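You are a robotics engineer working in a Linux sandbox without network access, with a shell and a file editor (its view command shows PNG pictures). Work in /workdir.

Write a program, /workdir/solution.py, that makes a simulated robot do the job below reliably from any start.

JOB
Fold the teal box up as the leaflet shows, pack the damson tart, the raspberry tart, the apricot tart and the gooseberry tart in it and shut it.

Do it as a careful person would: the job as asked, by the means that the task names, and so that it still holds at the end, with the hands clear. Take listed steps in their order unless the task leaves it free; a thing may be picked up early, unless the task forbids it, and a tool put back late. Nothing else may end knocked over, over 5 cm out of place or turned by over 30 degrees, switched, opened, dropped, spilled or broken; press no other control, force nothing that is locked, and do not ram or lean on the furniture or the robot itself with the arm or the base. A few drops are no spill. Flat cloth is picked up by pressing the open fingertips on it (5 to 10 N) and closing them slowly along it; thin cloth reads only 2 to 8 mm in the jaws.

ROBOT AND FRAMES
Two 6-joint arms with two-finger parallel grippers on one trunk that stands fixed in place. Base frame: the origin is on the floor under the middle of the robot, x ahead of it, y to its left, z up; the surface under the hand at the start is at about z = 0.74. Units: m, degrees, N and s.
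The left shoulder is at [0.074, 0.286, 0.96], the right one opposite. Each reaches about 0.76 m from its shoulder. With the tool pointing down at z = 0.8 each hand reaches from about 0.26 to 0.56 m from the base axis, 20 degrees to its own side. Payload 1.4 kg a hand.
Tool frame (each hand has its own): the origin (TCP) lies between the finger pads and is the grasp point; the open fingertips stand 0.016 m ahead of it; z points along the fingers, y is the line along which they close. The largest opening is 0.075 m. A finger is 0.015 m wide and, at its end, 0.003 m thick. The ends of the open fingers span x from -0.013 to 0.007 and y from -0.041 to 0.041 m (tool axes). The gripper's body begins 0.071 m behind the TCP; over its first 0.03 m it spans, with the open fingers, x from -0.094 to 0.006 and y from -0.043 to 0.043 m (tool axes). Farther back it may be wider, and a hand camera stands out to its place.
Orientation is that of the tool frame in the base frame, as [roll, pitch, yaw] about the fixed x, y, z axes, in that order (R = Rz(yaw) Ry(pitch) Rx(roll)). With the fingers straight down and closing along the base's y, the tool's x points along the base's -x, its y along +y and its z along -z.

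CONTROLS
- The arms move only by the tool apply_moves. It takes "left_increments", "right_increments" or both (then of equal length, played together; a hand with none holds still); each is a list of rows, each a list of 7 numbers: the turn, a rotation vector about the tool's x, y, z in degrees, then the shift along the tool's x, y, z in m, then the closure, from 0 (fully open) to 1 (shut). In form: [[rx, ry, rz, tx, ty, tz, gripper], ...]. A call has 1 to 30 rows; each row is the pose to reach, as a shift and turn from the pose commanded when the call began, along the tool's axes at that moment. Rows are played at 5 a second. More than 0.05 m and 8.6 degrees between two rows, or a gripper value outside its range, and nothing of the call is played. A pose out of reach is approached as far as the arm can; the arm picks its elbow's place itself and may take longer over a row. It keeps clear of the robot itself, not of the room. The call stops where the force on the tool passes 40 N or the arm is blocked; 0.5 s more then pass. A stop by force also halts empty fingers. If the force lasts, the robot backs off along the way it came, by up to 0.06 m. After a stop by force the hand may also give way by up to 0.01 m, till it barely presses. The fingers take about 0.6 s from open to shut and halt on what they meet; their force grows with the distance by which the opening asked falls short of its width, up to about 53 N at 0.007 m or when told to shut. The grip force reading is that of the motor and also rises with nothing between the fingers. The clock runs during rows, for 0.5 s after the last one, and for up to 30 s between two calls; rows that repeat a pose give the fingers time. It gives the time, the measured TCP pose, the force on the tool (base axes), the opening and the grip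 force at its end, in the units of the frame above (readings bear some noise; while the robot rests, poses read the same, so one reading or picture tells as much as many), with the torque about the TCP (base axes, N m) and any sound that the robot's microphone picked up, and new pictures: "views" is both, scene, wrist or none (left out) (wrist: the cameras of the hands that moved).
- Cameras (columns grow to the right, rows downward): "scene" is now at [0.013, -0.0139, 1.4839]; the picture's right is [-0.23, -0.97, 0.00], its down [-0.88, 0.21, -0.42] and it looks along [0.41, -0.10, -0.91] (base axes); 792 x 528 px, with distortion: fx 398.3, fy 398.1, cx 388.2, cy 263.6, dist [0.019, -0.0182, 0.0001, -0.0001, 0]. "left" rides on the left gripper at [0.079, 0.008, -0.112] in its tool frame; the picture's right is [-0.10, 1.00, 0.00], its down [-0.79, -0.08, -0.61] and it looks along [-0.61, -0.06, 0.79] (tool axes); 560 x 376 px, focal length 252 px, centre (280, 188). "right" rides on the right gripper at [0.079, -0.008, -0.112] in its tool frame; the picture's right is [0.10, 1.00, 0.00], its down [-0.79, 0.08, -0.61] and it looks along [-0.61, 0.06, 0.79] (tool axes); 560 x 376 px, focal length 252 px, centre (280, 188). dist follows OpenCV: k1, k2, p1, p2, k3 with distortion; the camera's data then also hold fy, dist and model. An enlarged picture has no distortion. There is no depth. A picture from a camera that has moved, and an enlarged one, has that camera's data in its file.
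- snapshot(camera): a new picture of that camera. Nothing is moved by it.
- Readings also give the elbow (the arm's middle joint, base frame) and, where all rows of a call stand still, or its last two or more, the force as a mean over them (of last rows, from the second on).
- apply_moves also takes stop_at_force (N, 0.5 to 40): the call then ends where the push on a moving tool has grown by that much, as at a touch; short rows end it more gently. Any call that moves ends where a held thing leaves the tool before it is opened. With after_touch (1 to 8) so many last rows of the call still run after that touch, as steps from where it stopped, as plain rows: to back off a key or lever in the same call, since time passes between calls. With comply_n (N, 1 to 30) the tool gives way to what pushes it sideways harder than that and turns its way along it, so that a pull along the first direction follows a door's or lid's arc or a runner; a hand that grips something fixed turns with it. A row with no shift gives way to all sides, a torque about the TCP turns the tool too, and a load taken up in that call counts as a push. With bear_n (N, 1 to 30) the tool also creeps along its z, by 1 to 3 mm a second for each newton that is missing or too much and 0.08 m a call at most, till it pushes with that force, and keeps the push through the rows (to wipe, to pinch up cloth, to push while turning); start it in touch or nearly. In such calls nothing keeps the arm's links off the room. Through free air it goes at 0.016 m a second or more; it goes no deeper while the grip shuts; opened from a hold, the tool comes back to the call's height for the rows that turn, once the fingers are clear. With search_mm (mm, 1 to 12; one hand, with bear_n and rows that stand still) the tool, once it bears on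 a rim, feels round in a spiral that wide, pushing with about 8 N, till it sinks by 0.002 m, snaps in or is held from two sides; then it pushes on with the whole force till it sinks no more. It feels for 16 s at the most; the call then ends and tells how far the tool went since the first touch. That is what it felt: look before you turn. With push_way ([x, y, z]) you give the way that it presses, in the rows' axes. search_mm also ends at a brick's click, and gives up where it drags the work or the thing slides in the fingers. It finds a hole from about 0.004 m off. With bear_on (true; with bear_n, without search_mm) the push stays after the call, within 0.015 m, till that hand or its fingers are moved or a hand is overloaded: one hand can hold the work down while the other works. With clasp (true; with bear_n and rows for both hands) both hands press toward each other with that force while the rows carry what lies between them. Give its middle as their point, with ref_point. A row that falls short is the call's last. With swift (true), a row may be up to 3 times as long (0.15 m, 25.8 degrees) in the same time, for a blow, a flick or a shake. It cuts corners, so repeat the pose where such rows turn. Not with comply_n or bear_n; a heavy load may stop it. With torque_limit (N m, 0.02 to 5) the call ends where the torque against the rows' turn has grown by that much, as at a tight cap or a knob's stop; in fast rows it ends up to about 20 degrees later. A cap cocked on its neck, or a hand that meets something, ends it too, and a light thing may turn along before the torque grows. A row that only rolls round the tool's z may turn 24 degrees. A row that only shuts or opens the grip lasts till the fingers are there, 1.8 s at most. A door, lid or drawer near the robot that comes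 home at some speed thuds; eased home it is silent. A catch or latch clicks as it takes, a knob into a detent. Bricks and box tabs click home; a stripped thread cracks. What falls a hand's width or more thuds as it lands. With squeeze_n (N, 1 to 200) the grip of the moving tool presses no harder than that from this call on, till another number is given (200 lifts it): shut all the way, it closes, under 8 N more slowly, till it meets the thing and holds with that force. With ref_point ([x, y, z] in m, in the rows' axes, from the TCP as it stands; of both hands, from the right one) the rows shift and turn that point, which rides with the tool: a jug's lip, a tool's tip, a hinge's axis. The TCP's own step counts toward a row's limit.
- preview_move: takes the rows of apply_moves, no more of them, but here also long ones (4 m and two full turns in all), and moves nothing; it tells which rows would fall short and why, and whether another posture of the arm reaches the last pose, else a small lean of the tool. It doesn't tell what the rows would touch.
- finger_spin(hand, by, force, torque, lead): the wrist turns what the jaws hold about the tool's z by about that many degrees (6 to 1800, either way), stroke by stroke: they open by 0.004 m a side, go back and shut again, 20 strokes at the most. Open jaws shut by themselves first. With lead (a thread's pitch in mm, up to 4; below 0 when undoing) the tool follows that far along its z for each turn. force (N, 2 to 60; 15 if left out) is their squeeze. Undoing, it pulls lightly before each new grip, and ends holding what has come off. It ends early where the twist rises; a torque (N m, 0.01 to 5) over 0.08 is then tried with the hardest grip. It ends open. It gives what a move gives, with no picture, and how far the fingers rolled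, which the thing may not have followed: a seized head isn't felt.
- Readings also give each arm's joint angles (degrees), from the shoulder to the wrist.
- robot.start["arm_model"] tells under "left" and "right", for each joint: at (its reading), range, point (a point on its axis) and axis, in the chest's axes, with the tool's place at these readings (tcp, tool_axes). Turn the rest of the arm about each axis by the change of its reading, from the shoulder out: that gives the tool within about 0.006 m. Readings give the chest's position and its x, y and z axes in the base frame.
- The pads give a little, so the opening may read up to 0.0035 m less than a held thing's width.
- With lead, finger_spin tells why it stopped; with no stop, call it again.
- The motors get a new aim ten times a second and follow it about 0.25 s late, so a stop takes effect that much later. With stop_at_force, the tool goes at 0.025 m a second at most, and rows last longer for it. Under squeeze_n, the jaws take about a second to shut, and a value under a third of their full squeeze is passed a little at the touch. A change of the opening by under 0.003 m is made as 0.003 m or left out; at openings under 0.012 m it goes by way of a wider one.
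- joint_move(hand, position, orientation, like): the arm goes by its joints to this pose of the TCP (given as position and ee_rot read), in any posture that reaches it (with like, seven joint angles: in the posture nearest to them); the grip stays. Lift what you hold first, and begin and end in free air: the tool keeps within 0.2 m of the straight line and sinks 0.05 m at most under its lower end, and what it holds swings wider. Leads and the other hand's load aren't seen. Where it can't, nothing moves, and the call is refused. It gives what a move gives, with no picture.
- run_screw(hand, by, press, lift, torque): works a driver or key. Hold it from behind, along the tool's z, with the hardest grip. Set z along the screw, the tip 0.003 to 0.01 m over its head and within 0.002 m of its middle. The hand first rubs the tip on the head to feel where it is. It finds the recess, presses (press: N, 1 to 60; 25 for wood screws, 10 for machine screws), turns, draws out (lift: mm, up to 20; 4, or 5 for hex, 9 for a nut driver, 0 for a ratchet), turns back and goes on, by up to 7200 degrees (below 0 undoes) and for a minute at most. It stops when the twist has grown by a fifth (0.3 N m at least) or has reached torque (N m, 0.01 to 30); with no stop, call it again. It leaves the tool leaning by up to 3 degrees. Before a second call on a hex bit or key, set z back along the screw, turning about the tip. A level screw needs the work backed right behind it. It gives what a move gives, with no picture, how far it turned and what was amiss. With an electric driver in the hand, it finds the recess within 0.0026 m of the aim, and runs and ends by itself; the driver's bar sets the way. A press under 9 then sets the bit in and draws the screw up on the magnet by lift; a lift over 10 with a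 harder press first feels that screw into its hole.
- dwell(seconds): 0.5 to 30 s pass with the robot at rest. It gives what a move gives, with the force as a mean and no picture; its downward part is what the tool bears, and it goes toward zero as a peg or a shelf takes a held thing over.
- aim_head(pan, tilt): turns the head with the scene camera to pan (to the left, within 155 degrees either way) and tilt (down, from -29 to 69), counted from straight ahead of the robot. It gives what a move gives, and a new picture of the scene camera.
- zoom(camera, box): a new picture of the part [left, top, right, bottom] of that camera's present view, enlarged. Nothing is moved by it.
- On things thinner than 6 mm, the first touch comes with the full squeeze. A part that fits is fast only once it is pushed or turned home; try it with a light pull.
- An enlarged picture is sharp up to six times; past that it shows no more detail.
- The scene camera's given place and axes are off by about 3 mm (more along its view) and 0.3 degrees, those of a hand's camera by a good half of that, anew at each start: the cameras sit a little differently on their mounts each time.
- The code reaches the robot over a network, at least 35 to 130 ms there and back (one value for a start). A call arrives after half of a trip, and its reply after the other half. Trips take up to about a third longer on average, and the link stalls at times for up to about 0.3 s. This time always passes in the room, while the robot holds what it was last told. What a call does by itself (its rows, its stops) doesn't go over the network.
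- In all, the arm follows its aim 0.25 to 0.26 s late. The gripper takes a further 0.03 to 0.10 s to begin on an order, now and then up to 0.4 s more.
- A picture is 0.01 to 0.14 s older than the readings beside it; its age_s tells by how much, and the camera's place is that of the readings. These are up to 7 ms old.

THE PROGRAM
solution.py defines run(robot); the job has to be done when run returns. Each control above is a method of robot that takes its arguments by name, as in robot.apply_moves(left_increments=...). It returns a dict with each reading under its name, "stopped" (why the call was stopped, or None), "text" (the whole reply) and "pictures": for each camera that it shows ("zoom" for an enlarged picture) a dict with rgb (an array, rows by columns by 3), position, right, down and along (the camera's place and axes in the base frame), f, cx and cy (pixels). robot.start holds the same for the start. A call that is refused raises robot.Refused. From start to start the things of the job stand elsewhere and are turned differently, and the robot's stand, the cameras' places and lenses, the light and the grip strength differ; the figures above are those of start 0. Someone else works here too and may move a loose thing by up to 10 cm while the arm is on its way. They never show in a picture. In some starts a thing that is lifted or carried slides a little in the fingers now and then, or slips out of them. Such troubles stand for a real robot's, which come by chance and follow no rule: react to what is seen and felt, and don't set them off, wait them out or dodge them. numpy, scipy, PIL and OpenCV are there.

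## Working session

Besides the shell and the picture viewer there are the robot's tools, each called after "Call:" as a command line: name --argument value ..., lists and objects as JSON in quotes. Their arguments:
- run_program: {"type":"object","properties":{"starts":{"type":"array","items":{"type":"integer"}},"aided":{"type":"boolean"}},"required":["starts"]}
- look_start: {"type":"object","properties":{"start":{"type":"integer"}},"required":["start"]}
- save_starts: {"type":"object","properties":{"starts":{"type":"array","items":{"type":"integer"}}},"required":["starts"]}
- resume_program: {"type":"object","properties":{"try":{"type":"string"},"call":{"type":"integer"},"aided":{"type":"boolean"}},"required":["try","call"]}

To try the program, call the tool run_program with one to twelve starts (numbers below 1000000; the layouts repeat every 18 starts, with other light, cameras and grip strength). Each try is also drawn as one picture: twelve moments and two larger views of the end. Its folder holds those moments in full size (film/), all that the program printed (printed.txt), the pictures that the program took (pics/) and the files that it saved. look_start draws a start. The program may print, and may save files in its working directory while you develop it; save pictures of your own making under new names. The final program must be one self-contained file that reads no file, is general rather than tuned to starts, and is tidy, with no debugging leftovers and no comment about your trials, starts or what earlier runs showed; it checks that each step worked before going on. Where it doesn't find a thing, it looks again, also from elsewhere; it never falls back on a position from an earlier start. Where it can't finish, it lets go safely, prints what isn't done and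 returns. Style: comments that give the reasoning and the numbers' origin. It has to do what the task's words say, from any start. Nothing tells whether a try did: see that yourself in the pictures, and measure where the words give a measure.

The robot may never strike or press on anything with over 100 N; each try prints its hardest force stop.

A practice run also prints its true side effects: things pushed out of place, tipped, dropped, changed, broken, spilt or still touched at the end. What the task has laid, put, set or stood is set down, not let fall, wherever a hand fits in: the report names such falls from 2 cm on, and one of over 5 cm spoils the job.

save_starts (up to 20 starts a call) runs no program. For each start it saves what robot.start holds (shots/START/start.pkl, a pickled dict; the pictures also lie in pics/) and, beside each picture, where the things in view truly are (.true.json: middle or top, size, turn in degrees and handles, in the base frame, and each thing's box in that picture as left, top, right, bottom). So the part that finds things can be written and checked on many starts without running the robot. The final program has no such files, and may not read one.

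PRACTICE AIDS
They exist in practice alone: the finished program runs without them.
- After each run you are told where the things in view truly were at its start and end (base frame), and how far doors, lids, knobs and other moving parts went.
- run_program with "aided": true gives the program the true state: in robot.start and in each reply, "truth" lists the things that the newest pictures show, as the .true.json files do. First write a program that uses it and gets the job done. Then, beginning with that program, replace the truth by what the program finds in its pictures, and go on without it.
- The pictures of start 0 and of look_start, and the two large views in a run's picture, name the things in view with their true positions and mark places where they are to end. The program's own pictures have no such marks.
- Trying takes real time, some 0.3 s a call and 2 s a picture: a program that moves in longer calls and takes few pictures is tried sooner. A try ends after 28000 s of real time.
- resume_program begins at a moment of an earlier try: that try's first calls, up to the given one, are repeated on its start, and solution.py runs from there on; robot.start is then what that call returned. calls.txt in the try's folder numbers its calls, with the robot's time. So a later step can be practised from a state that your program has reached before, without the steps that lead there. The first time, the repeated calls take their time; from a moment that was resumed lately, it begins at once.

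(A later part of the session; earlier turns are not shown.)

View /workdir/runs/003_start2/film.png

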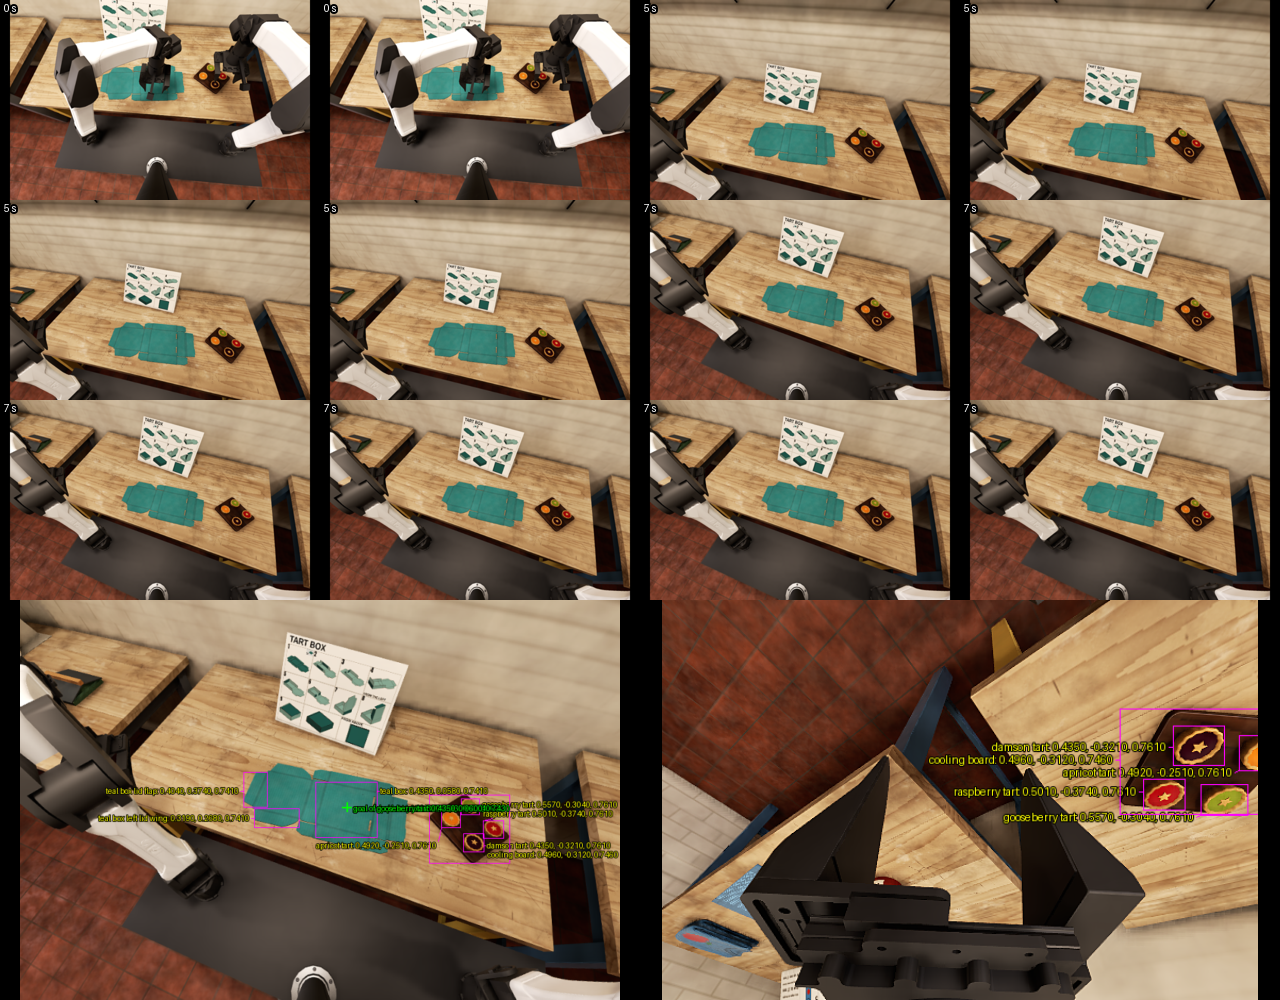

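```bash
cd /workdir; cat > solution.py <<'E'
import numpy as np, cv2, json
def run(robot):
    r=robot.aim_head(pan=10,tilt=40)
    c=r['pictures']['scene']
    print(r.get('truth'))
    robot.zoom(camera='scene',box=[280,180,490,345])
    for y in (205,245,285):
      for x in (300,370):
        robot.zoom(camera='scene',box=[x,y,x+90,y+60])
    r=robot.aim_head(pan=10,tilt=60)
    print(r.get('truth'))
    r=robot.zoom(camera='scene',box=[250,190,520,370])
    print(r.get('truth'))
    for y in (210,280):
      for x in (260,330,400):
        r=robot.zoom(camera='scene',box=[x,y,x+120,y+80])
        print(r.get('truth'))
E
```

```text
(no output)
```

Call:
resume_program --try "003_start2" --call 2 --aided true

```text
start 2: the program ran to its end; ended at 8 s after 16 calls; force stops 0; side effects: none; picture: runs/004_start2/film.png
truly, at the start (base frame, m): teal box middle [0.435, 0.058, 0.741], turned 6.0 degrees; damson tart middle [0.435, -0.321, 0.761], turned -39.0 degrees; teal box inside top [0.435, 0.06, 0.743], turned 6.0 degrees; raspberry tart middle [0.501, -0.374, 0.761], turned -16.0 degrees; apricot tart middle [0.492, -0.251, 0.761], turned 7.0 degrees; gooseberry tart middle [0.557, -0.304, 0.761], turned 30.0 degrees; teal box left side middle [0.33, 0.048, 0.741], turned to 0.0 degrees (shut 90.0, open 0.0); teal box left front ear middle [0.341, -0.064, 0.741], turned to -0.0 degrees (shut 90.0, open 0.0); teal box left back ear middle [0.319, 0.158, 0.741], turned to 0.0 degrees (shut 90.0, open 0.0); teal box front wall middle [0.446, -0.052, 0.741], turned to -0.0 degrees (shut 90.0, open 0.0); teal box back wall middle [0.424, 0.169, 0.741], turned to -0.0 degrees (shut 90.0, open 0.0); cooling board middle [0.496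, -0.312, 0.746], turned -39.0 degrees; teal box wall top middle [0.448, -0.079, 0.741], turned to -0.0 degrees (shut 90.0, open 0.0); teal box inner wall middle [0.451, -0.106, 0.741], turned to 0.0 degrees (shut 90.0, open 0.0); teal box left lid wing middle [0.319, 0.268, 0.741], turned to 0.0 degrees (shut 90.0, open 0.0); teal box right side middle [0.54, 0.069, 0.741], turned to 0.0 degrees (shut 90.0, open 0.0)
truly, at the end (base frame, m): teal box middle [0.435, 0.058, 0.741], turned 6.0 degrees; damson tart middle [0.435, -0.321, 0.761], turned -39.0 degrees; teal box inside top [0.435, 0.06, 0.743], turned 6.0 degrees; raspberry tart middle [0.501, -0.374, 0.761], turned -16.0 degrees; apricot tart middle [0.492, -0.251, 0.761], turned 7.0 degrees; gooseberry tart middle [0.557, -0.304, 0.761], turned 30.0 degrees; teal box lid flap middle [0.404, 0.374, 0.741], turned to 0.0 degrees (shut 90.0, open 0.0); teal box left lid wing middle [0.319, 0.268, 0.741], turned to 0.0 degrees (shut 90.0, open 0.0); cooling board middle [0.496, -0.312, 0.746], turned -39.0 degrees
truly, parts that move: teal box left side turns from 90 (shut) to 0 (open) degrees: 0 at the start, 0 to 0 on the way, 0 at the end; teal box left front ear turns from 90 (shut) to 0 (open) degrees: -0 at the start, -0 to -0 on the way, -0 at the end; teal box left back ear turns from 90 (shut) to 0 (open) degrees: 0 at the start, 0 to 0 on the way, 0 at the end; teal box front wall turns from 90 (shut) to 0 (open) degrees: -0 at the start, -0 to -0 on the way, -0 at the end; teal box back wall turns from 90 (shut) to 0 (open) degrees: -0 at the start, -0 to -0 on the way, -0 at the end; teal box wall top turns from 90 (shut) to 0 (open) degrees: -0 at the start, -0 to -0 on the way, -0 at the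 end; teal box inner wall turns from 90 (shut) to 0 (open) degrees: 0 at the start, 0 to 0 on the way, 0 at the end; teal box left lid wing turns from 90 (shut) to 0 (open) degrees: 0 at the start, 0 to 0 on the way, 0 at the end
}, {'name': 'teal box inside', 'top': [0.435, 0.06, 0.743], 'size': [0.136, 0.136], 'yaw': 6.0}, {'name': 'raspberry tart', 'centre': [0.501, -0.374, 0.761], 'size': [0.052, 0.051, 0.018], 'yaw': -16.0, 'tilt': 0, 'foot_top_z': [0.752, 0.77]}, {'name': 'apricot tart', 'centre': [0.492, -0.251, 0.761], 'size': [0.052, 0.051, 0.018], 'yaw': 7.0, 'tilt': 0, 'foot_top_z': [0.752, 0.77]}, {'name': 'gooseberry tart', 'centre': [0.557, -0.304, 0.761], 'size': [0.052, 0.051, 0.018], 'yaw': 30.0, 'tilt': 0, 'foot_top_z': [0.752, 0.77]}, {'name': 'teal box lid flap', 'centre': [0.404, 0.374, 0.741], 'handles': [[0.403, 0.386, 0.741]], 'moves': 'turns', 'axis': [1.0, 0.1, 0.0], 'pivot': [0.406, 0.355, 0.741], 'now': 0.0, 'shut_open': [90.0, 0.0]}, {'name': 'teal box left lid wing', 'centre': [0.319, 0.268, 0.741], 'handles': [[0.304, 0.277, 0.741]], 'moves': 'turns', 'axis': [-0.1, 1.0, 0.0], 'pivot': [0.337, 0.266, 0.741], 'now': 0.0, 'shut_open': [90.0, 0.0]}, {'name': 'cooling board', 'centre': [0.496, -0.312, 0.746], 'size': [0.16, 0.18, 0.012], 'yaw': -39.0, 'tilt': 0, 'foot_top_z': [0.74, 0.752]}]
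[{'name': 'teal box', 'centre': [0.435, 0.058, 0.741], 'size': [0.163, 0.173, 0.003], 'yaw': 6.0, 'tilt': 0, 'foot_top_z': [0.74, 0.743]}, {'name': 'damson tart', 'centre': [0.435, -0.321, 0.761], 'size': [0.052, 0.051, 0.018], 'yaw': -39.0, 'tilt': 0, 'foot_top_z': [0.752, 0.77]}, {'name': 'teal box inside', 'top': [0.435, 0.06, 0.743], 'size': [0.136, 0.136], 'yaw': 6.0}, {'name': 'raspberry tart', 'centre': [0.501, -0.374, 0.761], 'size': [0.052, 0.051, 0.018], 'yaw': -16.0, 'tilt': 0, 'foot_top_z': [0.752, 0.77]}, {'name': 'apricot tart', 'centre': [0.492, -0.251, 0.761], 'size': [0.052, 0.051, 0.018], 'yaw': 7.0, 'tilt': 0, 'foot_top_z': [0.752, 0.77]}, {'name': 'gooseberry tart', 'centre': [0.557, -0.304, 0.761], 'size': [0.052, 0.051, 0.018], 'yaw': 30.0, 'tilt': 0, 'foot_top_z': [0.752, 0.77]}, {'name': 'teal box lid flap', 'centre': [0.404, 0.374, 0.741], 'handles': [[0.403, 0.386, 0.741]], 'moves': 'turns', 'axis': [1.0, 0.1, 0.0], 'pivot': [0.406, 0.355, 0.741], 'now': 0.0, 'shut_open': [90.0, 0.0]}, {'name': 'teal box left lid wing', 'centre': [0.319, 0.268, 0.741], 'handles': [[0.304, 0.277, 0.741]], 'moves': 'turns', 'axis': [-0.1, 1.0, 0.0], 'pivot': [0.337, 0.266, 0.741], 'now': 0.0, 'shut_open': [90.0, 0.0]}, {'name': 'cooling board', 'centre': [0.496, -0.312, 0.746], 'size': [0.16, 0.18, 0.012], 'yaw': -39.0, 'tilt': 0, 'foot_top_z': [0.74, 0.752]}]
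```

```bash
cd /workdir; ls runs/004_start2/pics; python3 - <<'E'
import cv2,glob,numpy as np
fs=sorted(glob.glob('runs/004_start2/pics/*zoom.png'))
ims=[cv2.resize(cv2.imread(f),(792,528)) for f in fs]
cv2.imwrite('/tmp/a.png',np.vstack([np.hstack(ims[1+2*j:3+2*j]) for j in range(3)]))
cv2.imwrite('/tmp/b.png',np.vstack([np.hstack(ims[8+3*j:11+3*j]) for j in range(2)]))
cv2.imwrite('/tmp/c.png',np.hstack([ims[0],ims[7]]))
E
```

```text
003_scene.json
003_scene.png
004_zoom.json
004_zoom.png
005_zoom.json
005_zoom.png
006_zoom.json
006_zoom.png
007_zoom.json
007_zoom.png
008_zoom.json
008_zoom.png
009_zoom.json
009_zoom.png
010_zoom.json
010_zoom.png
011_scene.json
011_scene.png
012_zoom.json
012_zoom.png
013_zoom.json
013_zoom.png
014_zoom.json
014_zoom.png
015_zoom.json
015_zoom.png
016_zoom.json
016_zoom.png
017_zoom.json
017_zoom.png
018_zoom.json
018_zoom.png
```

View /tmp/a.png

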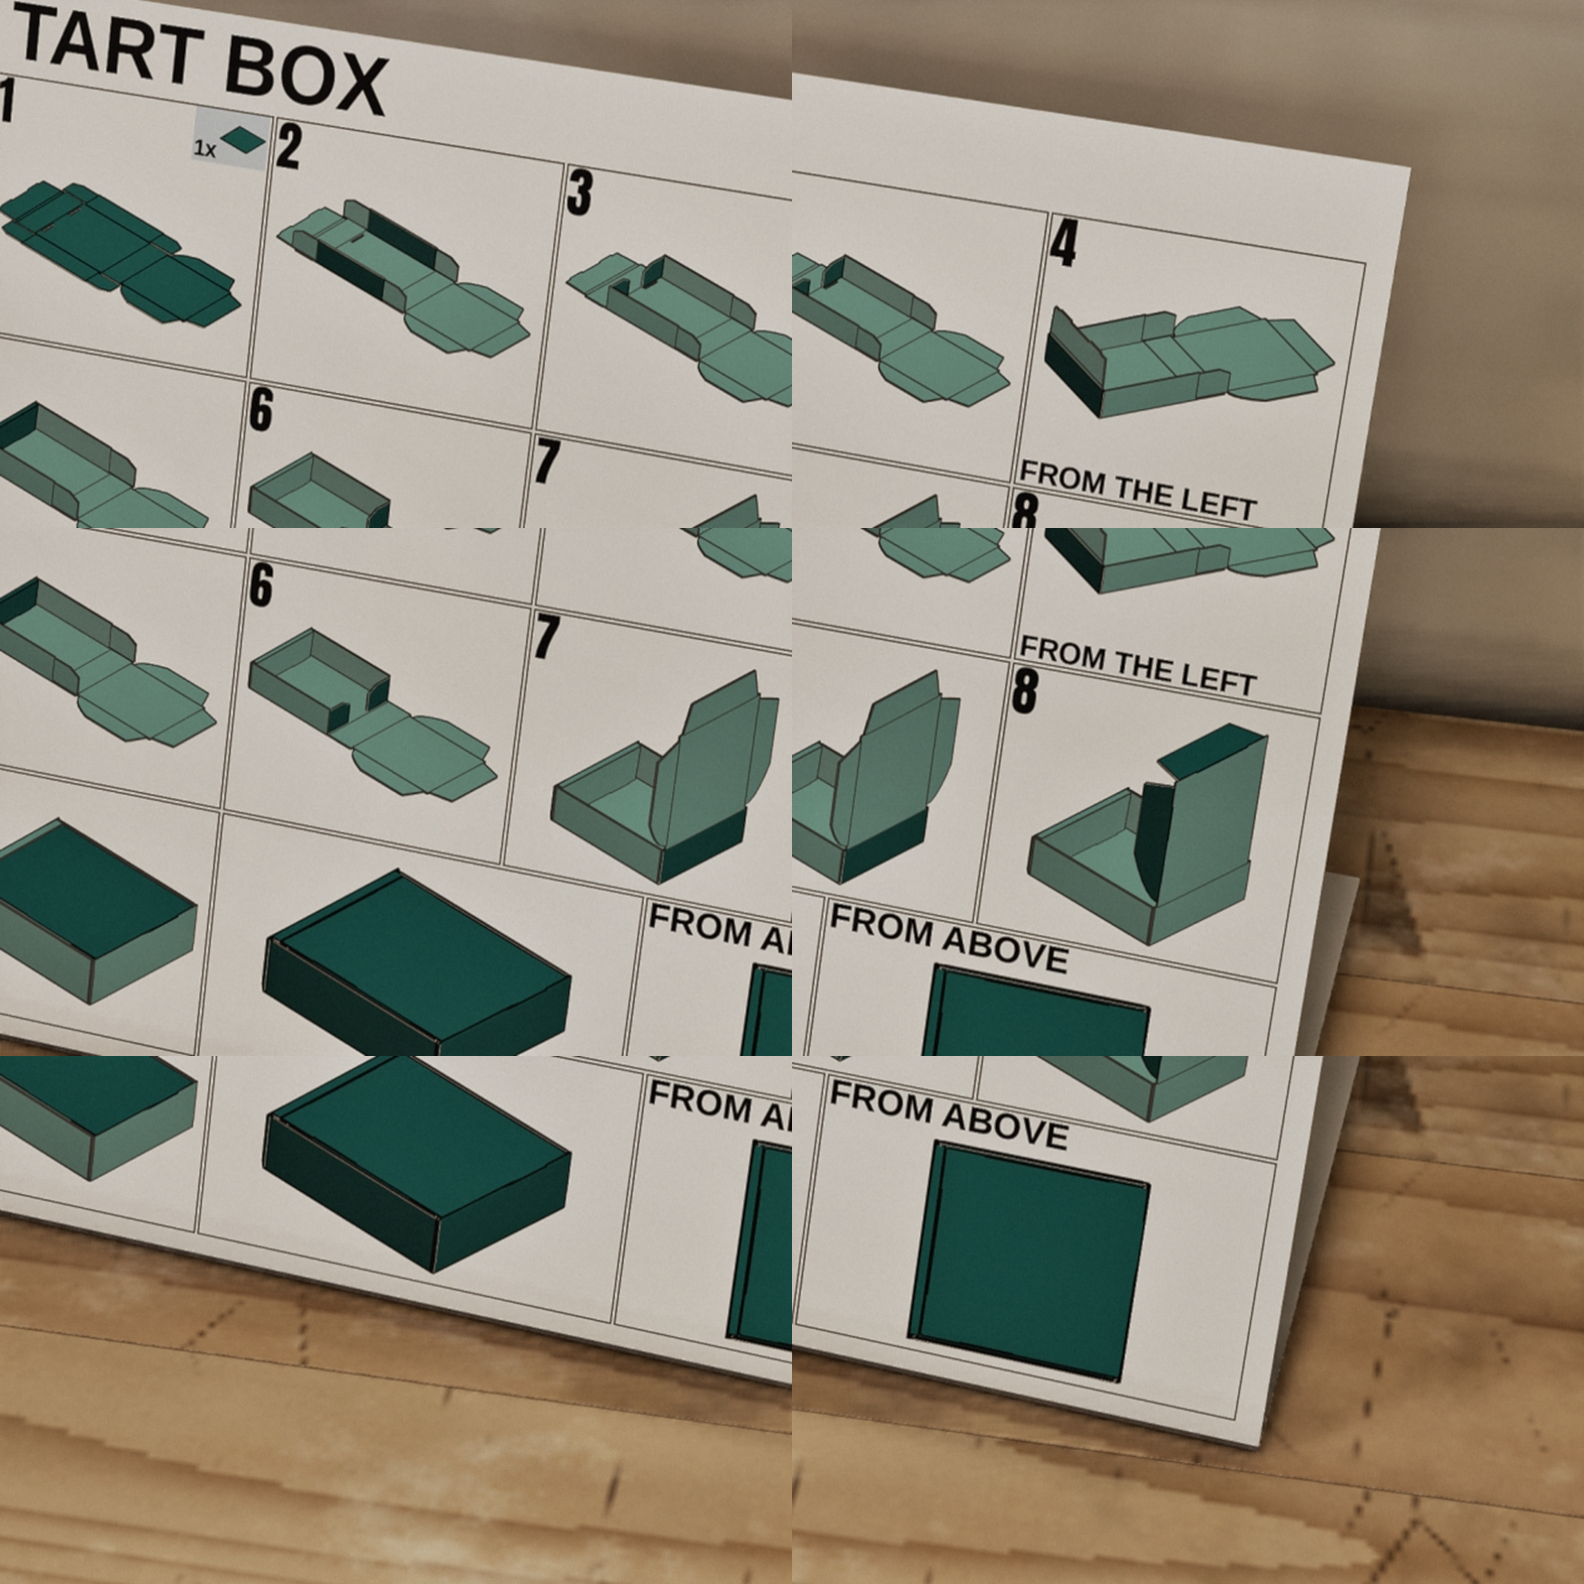

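View /tmp/c.png

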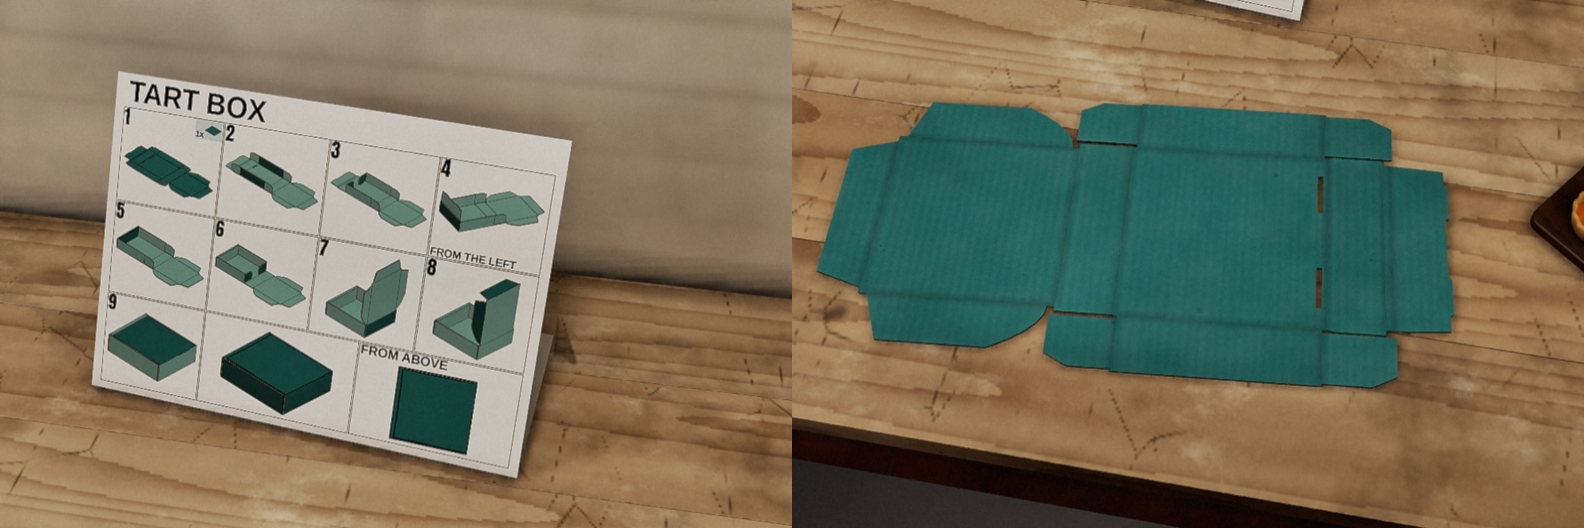

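```bash
cd /workdir; mkdir -p tools; cat > tools/util.py <<'E'
import cv2,glob,json,numpy as np
def load(png):
    c=json.load(open(png[:-4]+'.json'))
    c={k:(np.array(v) if isinstance(v,list) else v) for k,v in c.items()}
    c['rgb']=cv2.imread(png)[:,:,::-1].copy()
    return c
def project(c,P):
    d=np.asarray(P,float)-c['position']
    z=d@c['along']; x=d@c['right']/z; y=d@c['down']/z
    if 'dist' in c:
        k1,k2,p1,p2,k3=c['dist']; r2=x*x+y*y; s=1+k1*r2+k2*r2*r2+k3*r2**3
        x,y=x*s+2*p1*x*y+p2*(r2+2*x*x),y*s+p1*(r2+2*y*y)+2*p2*x*y
    return np.stack([c['cx']+c['f']*x,c['cy']+c.get('fy',c['f'])*y],-1)
E
cat > /tmp/a.py <<'E'
import sys; sys.path.insert(0,'tools')
from util import *
import pickle
# truth in box frame averaged over starts
acc={}
for i in range(18):
    th={}
    for f in glob.glob(f'shots/{i}/pics/*.true.json'):
        for t in json.load(open(f))['things']: th[t['name']]=t
    b=th['teal box']; c=np.array(b['centre'])
    if 'teal box left side' in th and 'teal box right side' in th and 'teal box back wall' in th and 'teal box inner wall' in th:
        d=np.array(th['teal box back wall']['centre'])-th['teal box inner wall']['centre']; a=np.arctan2(d[1],d[0])-np.pi/2
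    else: a=np.radians(b['yaw'])
    R=np.array([[np.cos(a),np.sin(a),0],[-np.sin(a),np.cos(a),0],[0,0,1]])
    for n,t in th.items():
        if 'pivot' in t:
            for k in('centre','pivot','handles'):
                if k in t: acc.setdefault((n,k),[]).append(R@(np.array(t[k]).reshape(3)-c)*1000)
for k,v in sorted(acc.items()): print(k,len(v),np.mean(v,0).round(1),np.std(v,0).round(1))
a=np.radians(5.7);c0=np.array([0.435,0.058,0.743])
s=0.00033
Y,X=np.meshgrid(np.arange(0.36,-0.21,-s),np.arange(0.15,-0.15,-s))
P=c0+np.stack([X*np.cos(a)-Y*np.sin(a),X*np.sin(a)+Y*np.cos(a),0*X],-1)
out=np.zeros(X.shape+(3,),np.uint8)
for n in (12,13,14,15,16,17,18):
    c=load(f'runs/004_start2/pics/0{n}_zoom.png'); uv=project(c,P).astype(np.float32)
    im=cv2.remap(c['rgb'],uv[...,0],uv[...,1],cv2.INTER_LINEAR)
    m=(uv[...,0]>1)&(uv[...,0]<c['rgb'].shape[1]-2)&(uv[...,1]>1)&(uv[...,1]<c['rgb'].shape[0]-2)
    out[m]=im[m]
out=np.clip(out*1.4,0,255).astype(np.uint8)
for y in range(-200,361,20):
    u=int((0.36-y/1000)/s); cv2.line(out,(u,0),(u,15),(255,255,255)); cv2.putText(out,str(y),(u-12,28),0,0.4,(255,255,255))
for x in range(-140,141,20):
    v=int((0.15-x/1000)/s); cv2.line(out,(0,v),(15,v),(255,255,255)); cv2.putText(out,str(x),(17,v+4),0,0.4,(255,255,255))
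cv2.imwrite('/tmp/a.png',out[:,:,::-1])
E
python3 /tmp/a.py
```

```text
('teal box back wall', 'centre') 18 [-2.000e-01  1.107e+02  1.000e-01] [0.3 0.4 0.2]
('teal box back wall', 'pivot') 18 [-0.1 86.6  0. ] [0.4 0.5 0. ]
('teal box front wall', 'centre') 18 [-1.000e-01 -1.108e+02  0.000e+00] [0.4 0.4 0. ]
('teal box front wall', 'pivot') 18 [ -0.  -86.6   0. ] [0.3 0.4 0. ]
('teal box inner wall', 'centre') 18 [  -0.2 -165.2    0. ] [0.3 0.3 0. ]
('teal box inner wall', 'handles') 18 [-1.000e-01 -1.807e+02  1.000e-01] [0.6 0.4 0.2]
('teal box inner wall', 'pivot') 18 [  -0.2 -141.4    0. ] [0.4 0.4 0. ]
('teal box left back ear', 'centre') 18 [-105.5  110.3    0. ] [0.4 0.5 0. ]
('teal box left back ear', 'handles') 18 [-95.9 130.7   0. ] [0.3 0.4 0. ]
('teal box left back ear', 'pivot') 18 [-106.3   83.2    0. ] [0.4 0.4 0. ]
('teal box left front ear', 'centre') 18 [-1.057e+02 -1.125e+02  1.000e-01] [0.4 0.5 0.2]
('teal box left front ear', 'handles') 18 [-9.590e+01 -1.352e+02  1.000e-01] [0.4 0.4 0.2]
('teal box left front ear', 'pivot') 18 [-1.063e+02 -8.320e+01  1.000e-01] [0.3 0.3 0.2]
('teal box left lid wing', 'centre') 4 [-95.3 219.6   0. ] [0.4 0.5 0. ]
('teal box left lid wing', 'handles') 4 [-108.8  230.3    0. ] [0.2 0.4 0. ]
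('teal box left lid wing', 'pivot') 4 [-76.8 216.4   0. ] [0.5 0.2 0. ]
('teal box left side', 'centre') 18 [-105.6   -0.     0. ] [0.4 0.5 0. ]
('teal box left side', 'pivot') 18 [-81.5  -0.    0. ] [0.3 0.5 0. ]
('teal box right back ear', 'centre') 5 [105.2 110.    0. ] [0.1 0.3 0. ]
('teal box right back ear', 'handles') 5 [101.2 130.6   0. ] [0.3 0.4 0. ]
('teal box right back ear', 'pivot') 5 [106.3  83.1   0. ] [0.2 0.2 0. ]
('teal box right front ear', 'centre') 16 [ 105.3 -112.6    0. ] [0.5 0.4 0. ]
('teal box right front ear', 'handles') 16 [ 101.2 -135.4    0. ] [0.5 0.6 0. ]
('teal box right front ear', 'pivot') 16 [106.1 -83.3   0. ] [0.4 0.5 0. ]
('teal box right side', 'centre') 18 [ 1.055e+02 -1.000e-01  0.000e+00] [0.2 0.4 0. ]
('teal box right side', 'pivot') 18 [81.4 -0.   0. ] [0.3 0.3 0. ]
('teal box wall top', 'centre') 18 [  -0.2 -138.2    0. ] [0.5 0.4 0. ]
('teal box wall top', 'pivot') 18 [  -0.  -134.8    0. ] [0.5 0.5 0. ]
```

View /tmp/a.png

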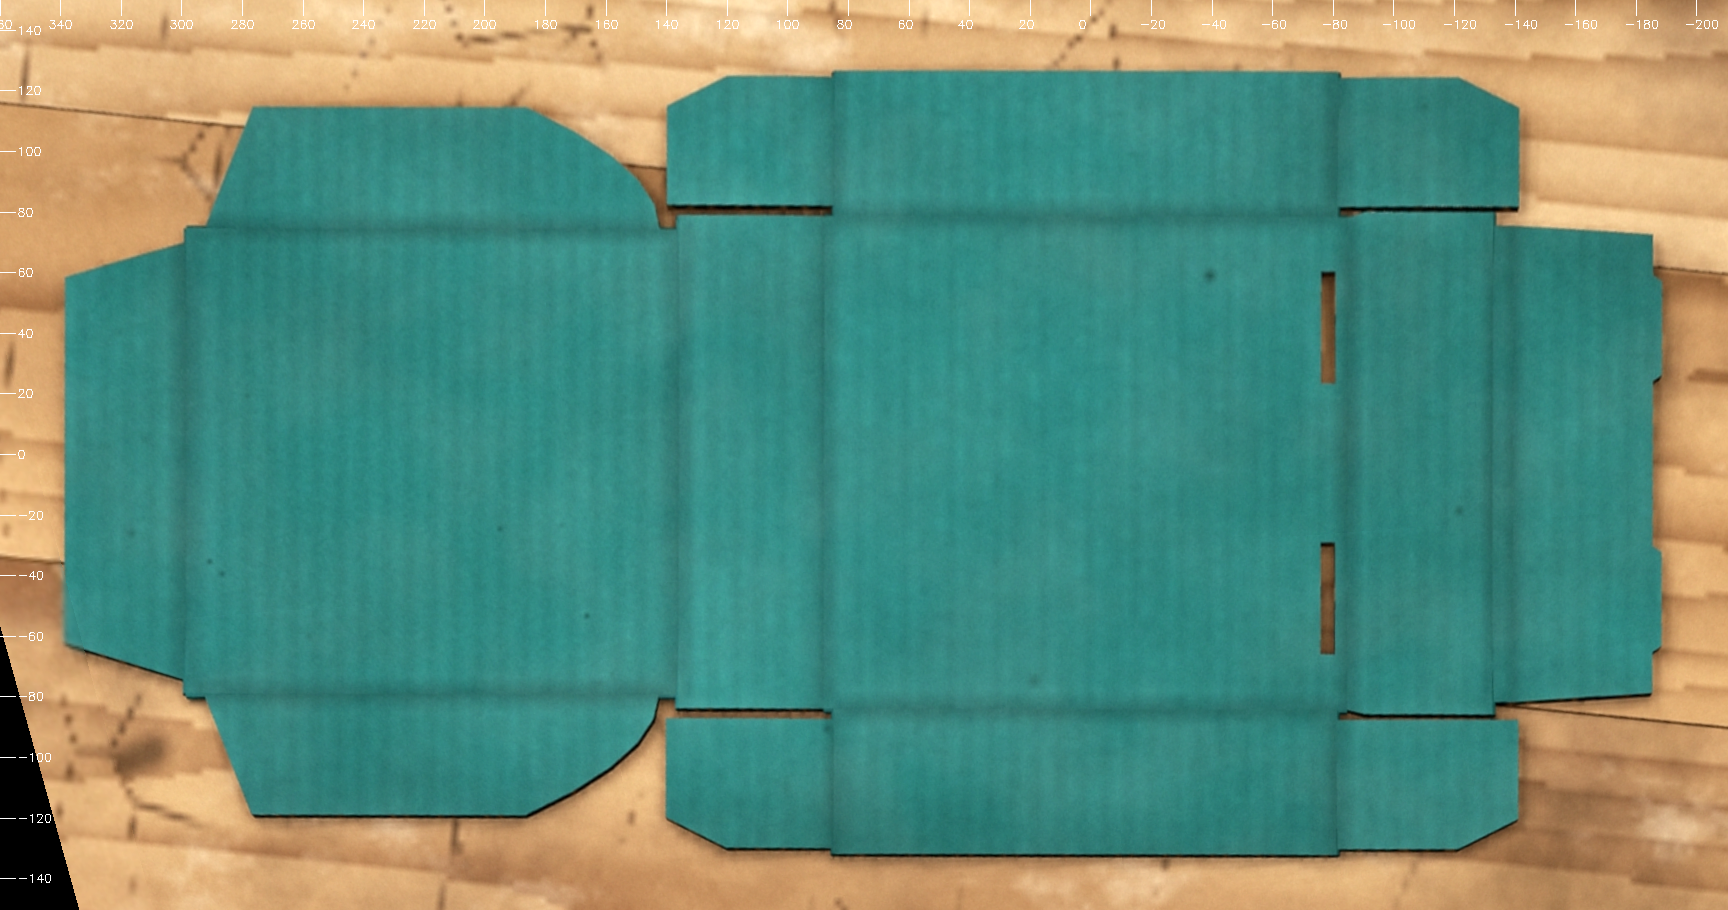

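```bash
cd /workdir
cat > lib0.py <<'E'
import numpy as np, cv2, json
from scipy.spatial.transform import Rotation as Rot
def rpy(a): return Rot.from_euler('xyz',a,degrees=True).as_matrix()
def to_rpy(R): return Rot.from_matrix(R).as_euler('xyz',degrees=True).tolist()
def rv(v): return Rot.from_rotvec(np.radians(v)).as_matrix()
def unit(v): v=np.asarray(v,float); return v/np.linalg.norm(v)
def axes(z,x):
    z=unit(z); x=unit(np.asarray(x,float)-z*np.dot(x,z)); return np.stack([x,np.cross(z,x),z],1)
class B:
    def __init__(s,robot):
        s.r=robot; s.last=robot.start; s.cmd={}; s.g={}
        for h in('left','right'):
            s.cmd[h]=s.pose(h); s.g[h]=round(float(np.clip(1-s.last[h+'_opening']/0.075,0,1)),2)
    def pose(s,h): return np.array(s.last[h+'_position']),rpy(s.last[h+'_ee_rot'])
    def jm(s,h,p,R):
        s.last=s.r.joint_move(hand=h,position=list(map(float,p)),orientation=to_rpy(R)); s.cmd[h]=(np.array(p,float),R)
    def rows(s,h,way,step):
        p0,R0=s.cmd[h]; out=[]; p,R,g=p0,R0,s.g[h]
        for w in way:
            q,Q=np.array(w[0],float),w[1]; gg=w[2] if len(w)>2 else g
            d=Rot.from_matrix(R.T@Q).as_rotvec()
            n=max(1,int(np.ceil(max(np.linalg.norm(q-p)/step,np.degrees(np.linalg.norm(d))/8)-1e-6)))
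            for i in range(1,n+1):
                t=i/n; out.append((p+(q-p)*t,R@Rot.from_rotvec(d*t).as_matrix(),g+(gg-g)*t))
            p,R,g=q,Q,gg
        return out
    def go(s,step=0.03,views='none',say='',**kw):
        rows={h:s.rows(h,kw.pop(h),step) for h in('left','right') if h in kw}
        n=max(map(len,rows.values()))
        for h in rows: rows[h]+=[rows[h][-1]]*(n-len(rows[h]))
        for i in range(0,n,30):
            a={}
            for h in rows:
                p0,R0=s.cmd[h]
                a[h+'_increments']=[[*map(float,np.degrees(Rot.from_matrix(R0.T@R).as_rotvec())),*map(float,R0.T@(p-p0)),float(g)] for p,R,g in rows[h][i:i+30]]
            s.last=s.r.apply_moves(views=views if i+30>=n else 'none',**a,**kw)
            for h in rows:
                p,R,g=rows[h][i:i+30][-1]; s.cmd[h]=(p,R); s.g[h]=g
                if s.last['stopped']: s.cmd[h]=s.pose(h)
            if s.last['stopped']: break
        for h in rows:
            p,R=s.pose(h)
            print(say,h,'t',s.last['clock'],'p',(p*1000).round(1),'err',((p-s.cmd[h][0])*1000).round(1),np.degrees(Rot.from_matrix(R@s.cmd[h][1].T).as_rotvec()).round(1),'F',s.last[h+'_force'],'o',s.last[h+'_opening'],s.last['stopped'] or '',s.last.get('sound',''))
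        return s.last
def project(c,P):
    d=np.asarray(P,float)-c['position']
    z=d@c['along']; x=d@c['right']/z; y=d@c['down']/z
    if 'dist' in c:
        k1,k2,p1,p2,k3=c['dist']; r2=x*x+y*y; s=1+k1*r2+k2*r2*r2+k3*r2**3
        x,y=x*s+2*p1*x*y+p2*(r2+2*x*x),y*s+p1*(r2+2*y*y)+2*p2*x*y
    return np.stack([c['cx']+c['f']*x,c['cy']+c.get('fy',c['f'])*y],-1)
def zoom_at(robot,c,P,w):
    u,v=project(c,P); u=np.clip(u,w/2,792-w/2); v=np.clip(v,w/3,528-w/3)
    return robot.zoom(camera='scene',box=[int(u-w/2),int(v-w/3),int(u+w/2),int(v+w/3)])
def angles(r):
    return ' '.join('%s=%.0f'%(t['name'][9:].replace(' ','_'),t['now']) for t in r.get('truth',[]) if 'now' in t)+' '+' '.join(str((t['centre'],t['yaw'],t['tilt'])) for t in r.get('truth',[]) if t['name']=='teal box')
E
cat > exp.py <<'E'
def run(robot):
    b=B(robot)
    c=robot.aim_head(pan=10,tilt=55)['pictures']['scene']
    P=np.array([0.38,0.05,0.98])
    v=unit(P-c['position'])
    side=np.array([0,-1.,0]); side=unit(side-v*(side@v))
    for x,g in ((np.cross(v,side),0),(np.cross(v,side),1),(-v,1),(-v,0),(-np.cross(v,side),0)):
        R=axes(side,x)
        try:
            b.jm('left',P,R)
        except robot.Refused as e:
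            print(e); continue
        b.go(left=[(P,R,g)]*4)
        print(b.last['left_joint angles'],b.last['left_ee_rot'])
        zoom_at(robot,c,P-side*0.06,200)
    print(b.last.keys())
E
cat lib0.py exp.py > solution.py
```

```text
(no output)
```

Call:
resume_program --try "003_start2" --call 2 --aided true

```text
start 2: the program ran to its end; ended at 12 s after 10 calls; force stops 0; side effects: none; picture: runs/005_start2/film.png
truly, at the start (base frame, m): teal box middle [0.435, 0.058, 0.741], turned 6.0 degrees; damson tart middle [0.435, -0.321, 0.761], turned -39.0 degrees; teal box inside top [0.435, 0.06, 0.743], turned 6.0 degrees; raspberry tart middle [0.501, -0.374, 0.761], turned -16.0 degrees; apricot tart middle [0.492, -0.251, 0.761], turned 7.0 degrees; gooseberry tart middle [0.557, -0.304, 0.761], turned 30.0 degrees; teal box left side middle [0.33, 0.048, 0.741], turned to 0.0 degrees (shut 90.0, open 0.0); teal box left front ear middle [0.341, -0.064, 0.741], turned to -0.0 degrees (shut 90.0, open 0.0); teal box left back ear middle [0.319, 0.158, 0.741], turned to 0.0 degrees (shut 90.0, open 0.0); teal box front wall middle [0.446, -0.052, 0.741], turned to -0.0 degrees (shut 90.0, open 0.0); teal box back wall middle [0.424, 0.169, 0.741], turned to -0.0 degrees (shut 90.0, open 0.0); cooling board middle [0.496, -0.312, 0.746], turned -39.0 degrees; teal box wall top middle [0.448, -0.079, 0.741], turned to -0.0 degrees (shut 90.0, open 0.0); teal box inner wall middle [0.451, -0.106, 0.741], turned to 0.0 degrees (shut 90.0, open 0.0); teal box left lid wing middle [0.319, 0.268, 0.741], turned to 0.0 degrees (shut 90.0, open 0.0); teal box right side middle [0.54, 0.069, 0.741], turned to 0.0 degrees (shut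 90.0, open 0.0)
truly, at the end (base frame, m): teal box middle [0.435, 0.058, 0.741], turned 6.0 degrees; damson tart middle [0.435, -0.321, 0.761], turned -39.0 degrees; teal box inside top [0.435, 0.06, 0.743], turned 6.0 degrees; raspberry tart middle [0.501, -0.374, 0.761], turned -16.0 degrees; apricot tart middle [0.492, -0.251, 0.761], turned 7.0 degrees; gooseberry tart middle [0.557, -0.304, 0.761], turned 30.0 degrees; teal box left side middle [0.33, 0.048, 0.741], turned to 0.0 degrees (shut 90.0, open 0.0); teal box front wall middle [0.446, -0.052, 0.741], turned to -0.0 degrees (shut 90.0, open 0.0); teal box left front ear middle [0.341, -0.064, 0.741], turned to -0.0 degrees (shut 90.0, open 0.0); teal box back wall middle [0.424, 0.169, 0.741], turned to -0.0 degrees (shut 90.0, open 0.0); teal box left back ear middle [0.319, 0.158, 0.741], turned to 0.0 degrees (shut 90.0, open 0.0); teal box wall top middle [0.448, -0.079, 0.741], turned to -0.0 degrees (shut 90.0, open 0.0); teal box right side middle [0.54, 0.069, 0.741], turned to 0.0 degrees (shut 90.0, open 0.0); teal box inner wall middle [0.451, -0.106, 0.741], turned to 0.0 degrees (shut 90.0, open 0.0); teal box right front ear middle [0.551, -0.043, 0.741], turned to -0.0 degrees (shut 90.0, open 0.0); teal box right back ear middle [0.529, 0.178, 0.741], turned to 0.0 degrees (shut 90.0, open 0.0)
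truly, parts that move: teal box left side turns from 90 (shut) to 0 (open) degrees: 0 at the start, 0 to 0 on the way, 0 at the end; teal box left front ear turns from 90 (shut) to 0 (open) degrees: -0 at the start, -0 to -0 on the way, -0 at the end; teal box left back ear turns from 90 (shut) to 0 (open) degrees: 0 at the start, 0 to 0 on the way, 0 at the end; teal box front wall turns from 90 (shut) to 0 (open) degrees: -0 at the start, -0 to -0 on the way, -0 at the end; teal box back wall turns from 90 (shut) to 0 (open) degrees: -0 at the start, -0 to -0 on the way, -0 at the end; teal box wall top turns from 90 (shut) to 0 (open) degrees: -0 at the start, -0 to -0 on the way, -0 at the end; teal box inner wall turns from 90 (shut) to 0 (open) degrees: 0 at the start, 0 to 0 on the way, 0 at the end; teal box left lid wing turns from 90 (shut) to 0 (open) degrees: 0 at the start, 0 to 0 on the way, 0 at the end
 left t 8.1 p [380.5  49.9 980.7] err [ 0.5 -0.1  0.7] [-0.  -0.1  0.1] F [0.3, 0.4, -0.5] o 0.0749  
[13.5, 20.3, 0.0, 129.1, -49.1, 15.8, 45.3] [-93.4, 34.7, -179.9]
 left t 11.1 p [380.4  50.  980.2] err [0.4 0.  0.2] [-0.  -0.1  0.2] F [-1.7, 0.6, -1.2] o 0.0  
[13.5, 20.3, 0.0, 129.3, -49.2, 15.8, 45.3] [-93.4, 34.7, -179.8]
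it found no way there; nothing moved
it found no way there; nothing moved
it found no way there; nothing moved
dict_keys(['stopped', 'text', 'clock', 'left_position', 'left_ee_rot', 'left_force', 'left_mean force', 'left_wrist_torque', 'left_opening', 'left_gripper_force', 'left_joint angles', 'left_elbow', 'right_position', 'right_ee_rot', 'right_force', 'right_mean force', 'right_wrist_torque', 'right_opening', 'right_gripper_force', 'right_joint angles', 'right_elbow', "left joints allow a turn about the tool's z of", 'chest position', 'chest axes', 'head pan, tilt', 'truth', 'pictures'])
```

```bash
cd /workdir; cat > /tmp/mont.py <<'E'
import sys,cv2,glob,numpy as np
# usage: mont.py run pattern cols [width] [first] [last]
run=sorted(glob.glob('runs/'+sys.argv[1]+'*'))[-1]
fs=sorted(sum([glob.glob(run+'/pics/*'+p+'.png') for p in sys.argv[2].split(',')],[])); cols=int(sys.argv[3]); w=int(sys.argv[4]) if len(sys.argv)>4 else 792
if len(sys.argv)>5: fs=fs[int(sys.argv[5]):(int(sys.argv[6]) if len(sys.argv)>6 else None)]
ims=[]
for f in fs:
    im=cv2.resize(cv2.imread(f),(w,w*2//3),interpolation=cv2.INTER_AREA); im=(255*(im/255.)**0.7).astype(np.uint8)
    cv2.putText(im,f.split('/')[-1][:-4],(3,14),0,0.5,(0,255,255),1); ims.append(im)
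while len(ims)%cols: ims.append(0*ims[0])
cv2.imwrite('/tmp/a.png',np.vstack([np.hstack(ims[i:i+cols]) for i in range(0,len(ims),cols)]))
E
cp /tmp/mont.py tools/; python3 tools/mont.py 005 zoom 2; ls runs/005_start2/pics
```

```text
003_scene.json
003_scene.png
006_zoom.json
006_zoom.png
010_zoom.json
010_zoom.png
```

View /tmp/a.png

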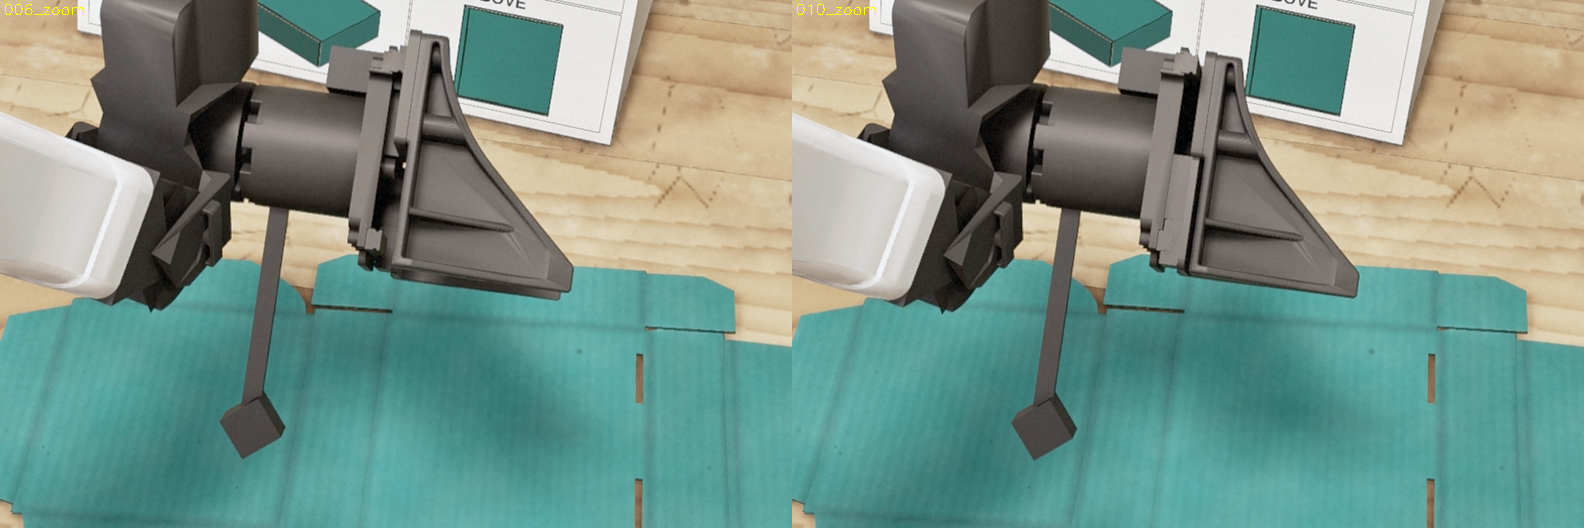

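```bash
cd /workdir; cat >> lib0.py <<'E'
def ik(h,p,R):
    """joint angles (deg) [yaw, shoulder, elbow, wrist pitch, wrist yaw, roll] and the margin to the limits"""
    sy=1 if h=='left' else -1
    P5=np.asarray(p)-0.044*R[:,0]-0.1663*R[:,2]-np.array([0.06,0.3*sy,0.96])
    a=np.arctan2(P5[1],P5[0]); er=np.array([np.cos(a),np.sin(a),0]); et=np.array([-np.sin(a),np.cos(a),0])
    z=R[:,2]; ph=np.arctan2(-z[2],z@er)      # pitch of the wrist link below level
    q5=np.degrees(np.arcsin(np.clip(z@et,-1,1)))
    r=P5@er-0.074*np.cos(ph)-0.02; hgt=P5[2]+0.074*np.sin(ph)
    L1,L2=0.264,0.2523; d=np.hypot(r,hgt)
    if d>L1+L2-0.002 or d<0.05: return None,-1000*(d-L1-L2+0.002)
    e1=np.arctan2(hgt,r)+np.arccos((L1*L1+d*d-L2*L2)/(2*L1*d))
    e2=np.arctan2(hgt-L1*np.sin(e1),r-L1*np.cos(e1))
    q2=90-np.degrees(e1); q3=np.degrees(e1-e2)+13.76; q4=np.degrees(ph)-(q2+q3-90)
    ax=-np.sin(ph)*er-np.cos(ph)*np.array([0,0,1.])
    q6=np.degrees(np.arctan2(np.cross(ax,R[:,0])@z,ax@R[:,0]))
    q=np.array([-sy*np.degrees(a),q2,q3,q4,90+sy*q5,-sy*q6])
    lo=np.array([-148,-88,2,-88,2,-118]); hi=np.array([173,118,175,88,178,118])
    return q,float(min((q-lo).min(),(hi-q).min()))
E
python3 - <<'E'
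exec(open('lib0.py').read())
np.set_printoptions(precision=1,suppress=True)
print(ik('left',[0.2692, 0.0502, 0.9518],rpy([179.9, 0.2, 179.9])),[44.7, 18.5, 0.0, 89.4, 72.0, 90.2, 44.6])
print(ik('right',[0.3278, -0.3136, 1.0196],rpy([179.7, 0.0, -179.8])),[-2.6, 9.3, 0.0, 85.4, 85.2, 89.7, -2.9])
print(ik('left',[.3805,  .0499, .9807],rpy([-93.4, 34.7, -179.9])),[13.5, 20.3, 0.0, 129.1, -49.1, 15.8, 45.3])
print(ik('right',[0.2006, -0.5018, 0.9994],rpy([-179.7, 0.4, 139.8])),[-52.8, 3.3, 0.0, 96.8, 79.5, 90.2, -12.6])
E
```

```text
(array([44.7, 18.5, 89.4, 72.1, 90.2, 44.6]), 15.946067117179595) [44.7, 18.5, 0.0, 89.4, 72.0, 90.2, 44.6]
(array([-2.6,  9.4, 85.4, 85.2, 89.7, -2.8]), 2.7575676711739163) [-2.6, 9.3, 0.0, 85.4, 85.2, 89.7, -2.9]
(array([ 13.5,  20.3, 129.1, -49.1,  15.8,  45.3]), 13.754091564302385) [13.5, 20.3, 0.0, 129.1, -49.1, 15.8, 45.3]
(array([-52.8,   3.3,  96.8,  79.5,  90.2, -12.6]), 8.482905266618886) [-52.8, 3.3, 0.0, 96.8, 79.5, 90.2, -12.6]
```

```bash
cd /workdir; cat > exp.py <<'E'
np.set_printoptions(precision=1,suppress=True)
C=np.array([0.435,0.058,0.74]); RB=rv([0,0,5.7])
def W(x,y,z): return C+RB@np.array([x,y,z])/1000
def tcp(tip,R,off): return tip-R@np.array(off)/1000
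def run(robot):
    b=B(robot)
    c=robot.aim_head(pan=10,tilt=60)['pictures']['scene']
    Rr=axes(RB@[0.35,0.5,-0.8],[0,0,-1])
    pr=tcp(W(30,-30,3),Rr,[6,0,16])
    Rl=RB@rv([0,-25,0])@axes([0,-0.3,-1],[0,1,0])
    print(ik('right',pr,Rr),Rl)
    sy=-1 if Rl[:,1]@RB[:,0]>0 else 1
    off=[6,sy*37.5,16]
    pl=tcp(W(-140,20,0),Rl,off)
    print(ik('left',pl,Rl))
    up=np.array([0,0,1.])
    b.jm('left',pl+0.1*up,Rl); b.jm('right',pr+0.1*up,Rr)
    b.go(left=[(pl+0.02*up,Rl,0)],right=[(pr+0.02*up,Rr,1)],views='wrist')
    zoom_at(robot,c,W(-50,0,20),200)
    for k in range(10):
        b.go(left=[(pl+(0.016-0.003*k)*up,Rl,0)]*3,right=[(pr+(0.016-0.003*k)*up,Rr,1)]*3)
    b.go(left=[(pl-0.011*up,Rl,0)],views='wrist')
    zoom_at(robot,c,W(-50,0,20),200)
E
cat lib0.py exp.py > solution.py
```

```text
(no output)
```

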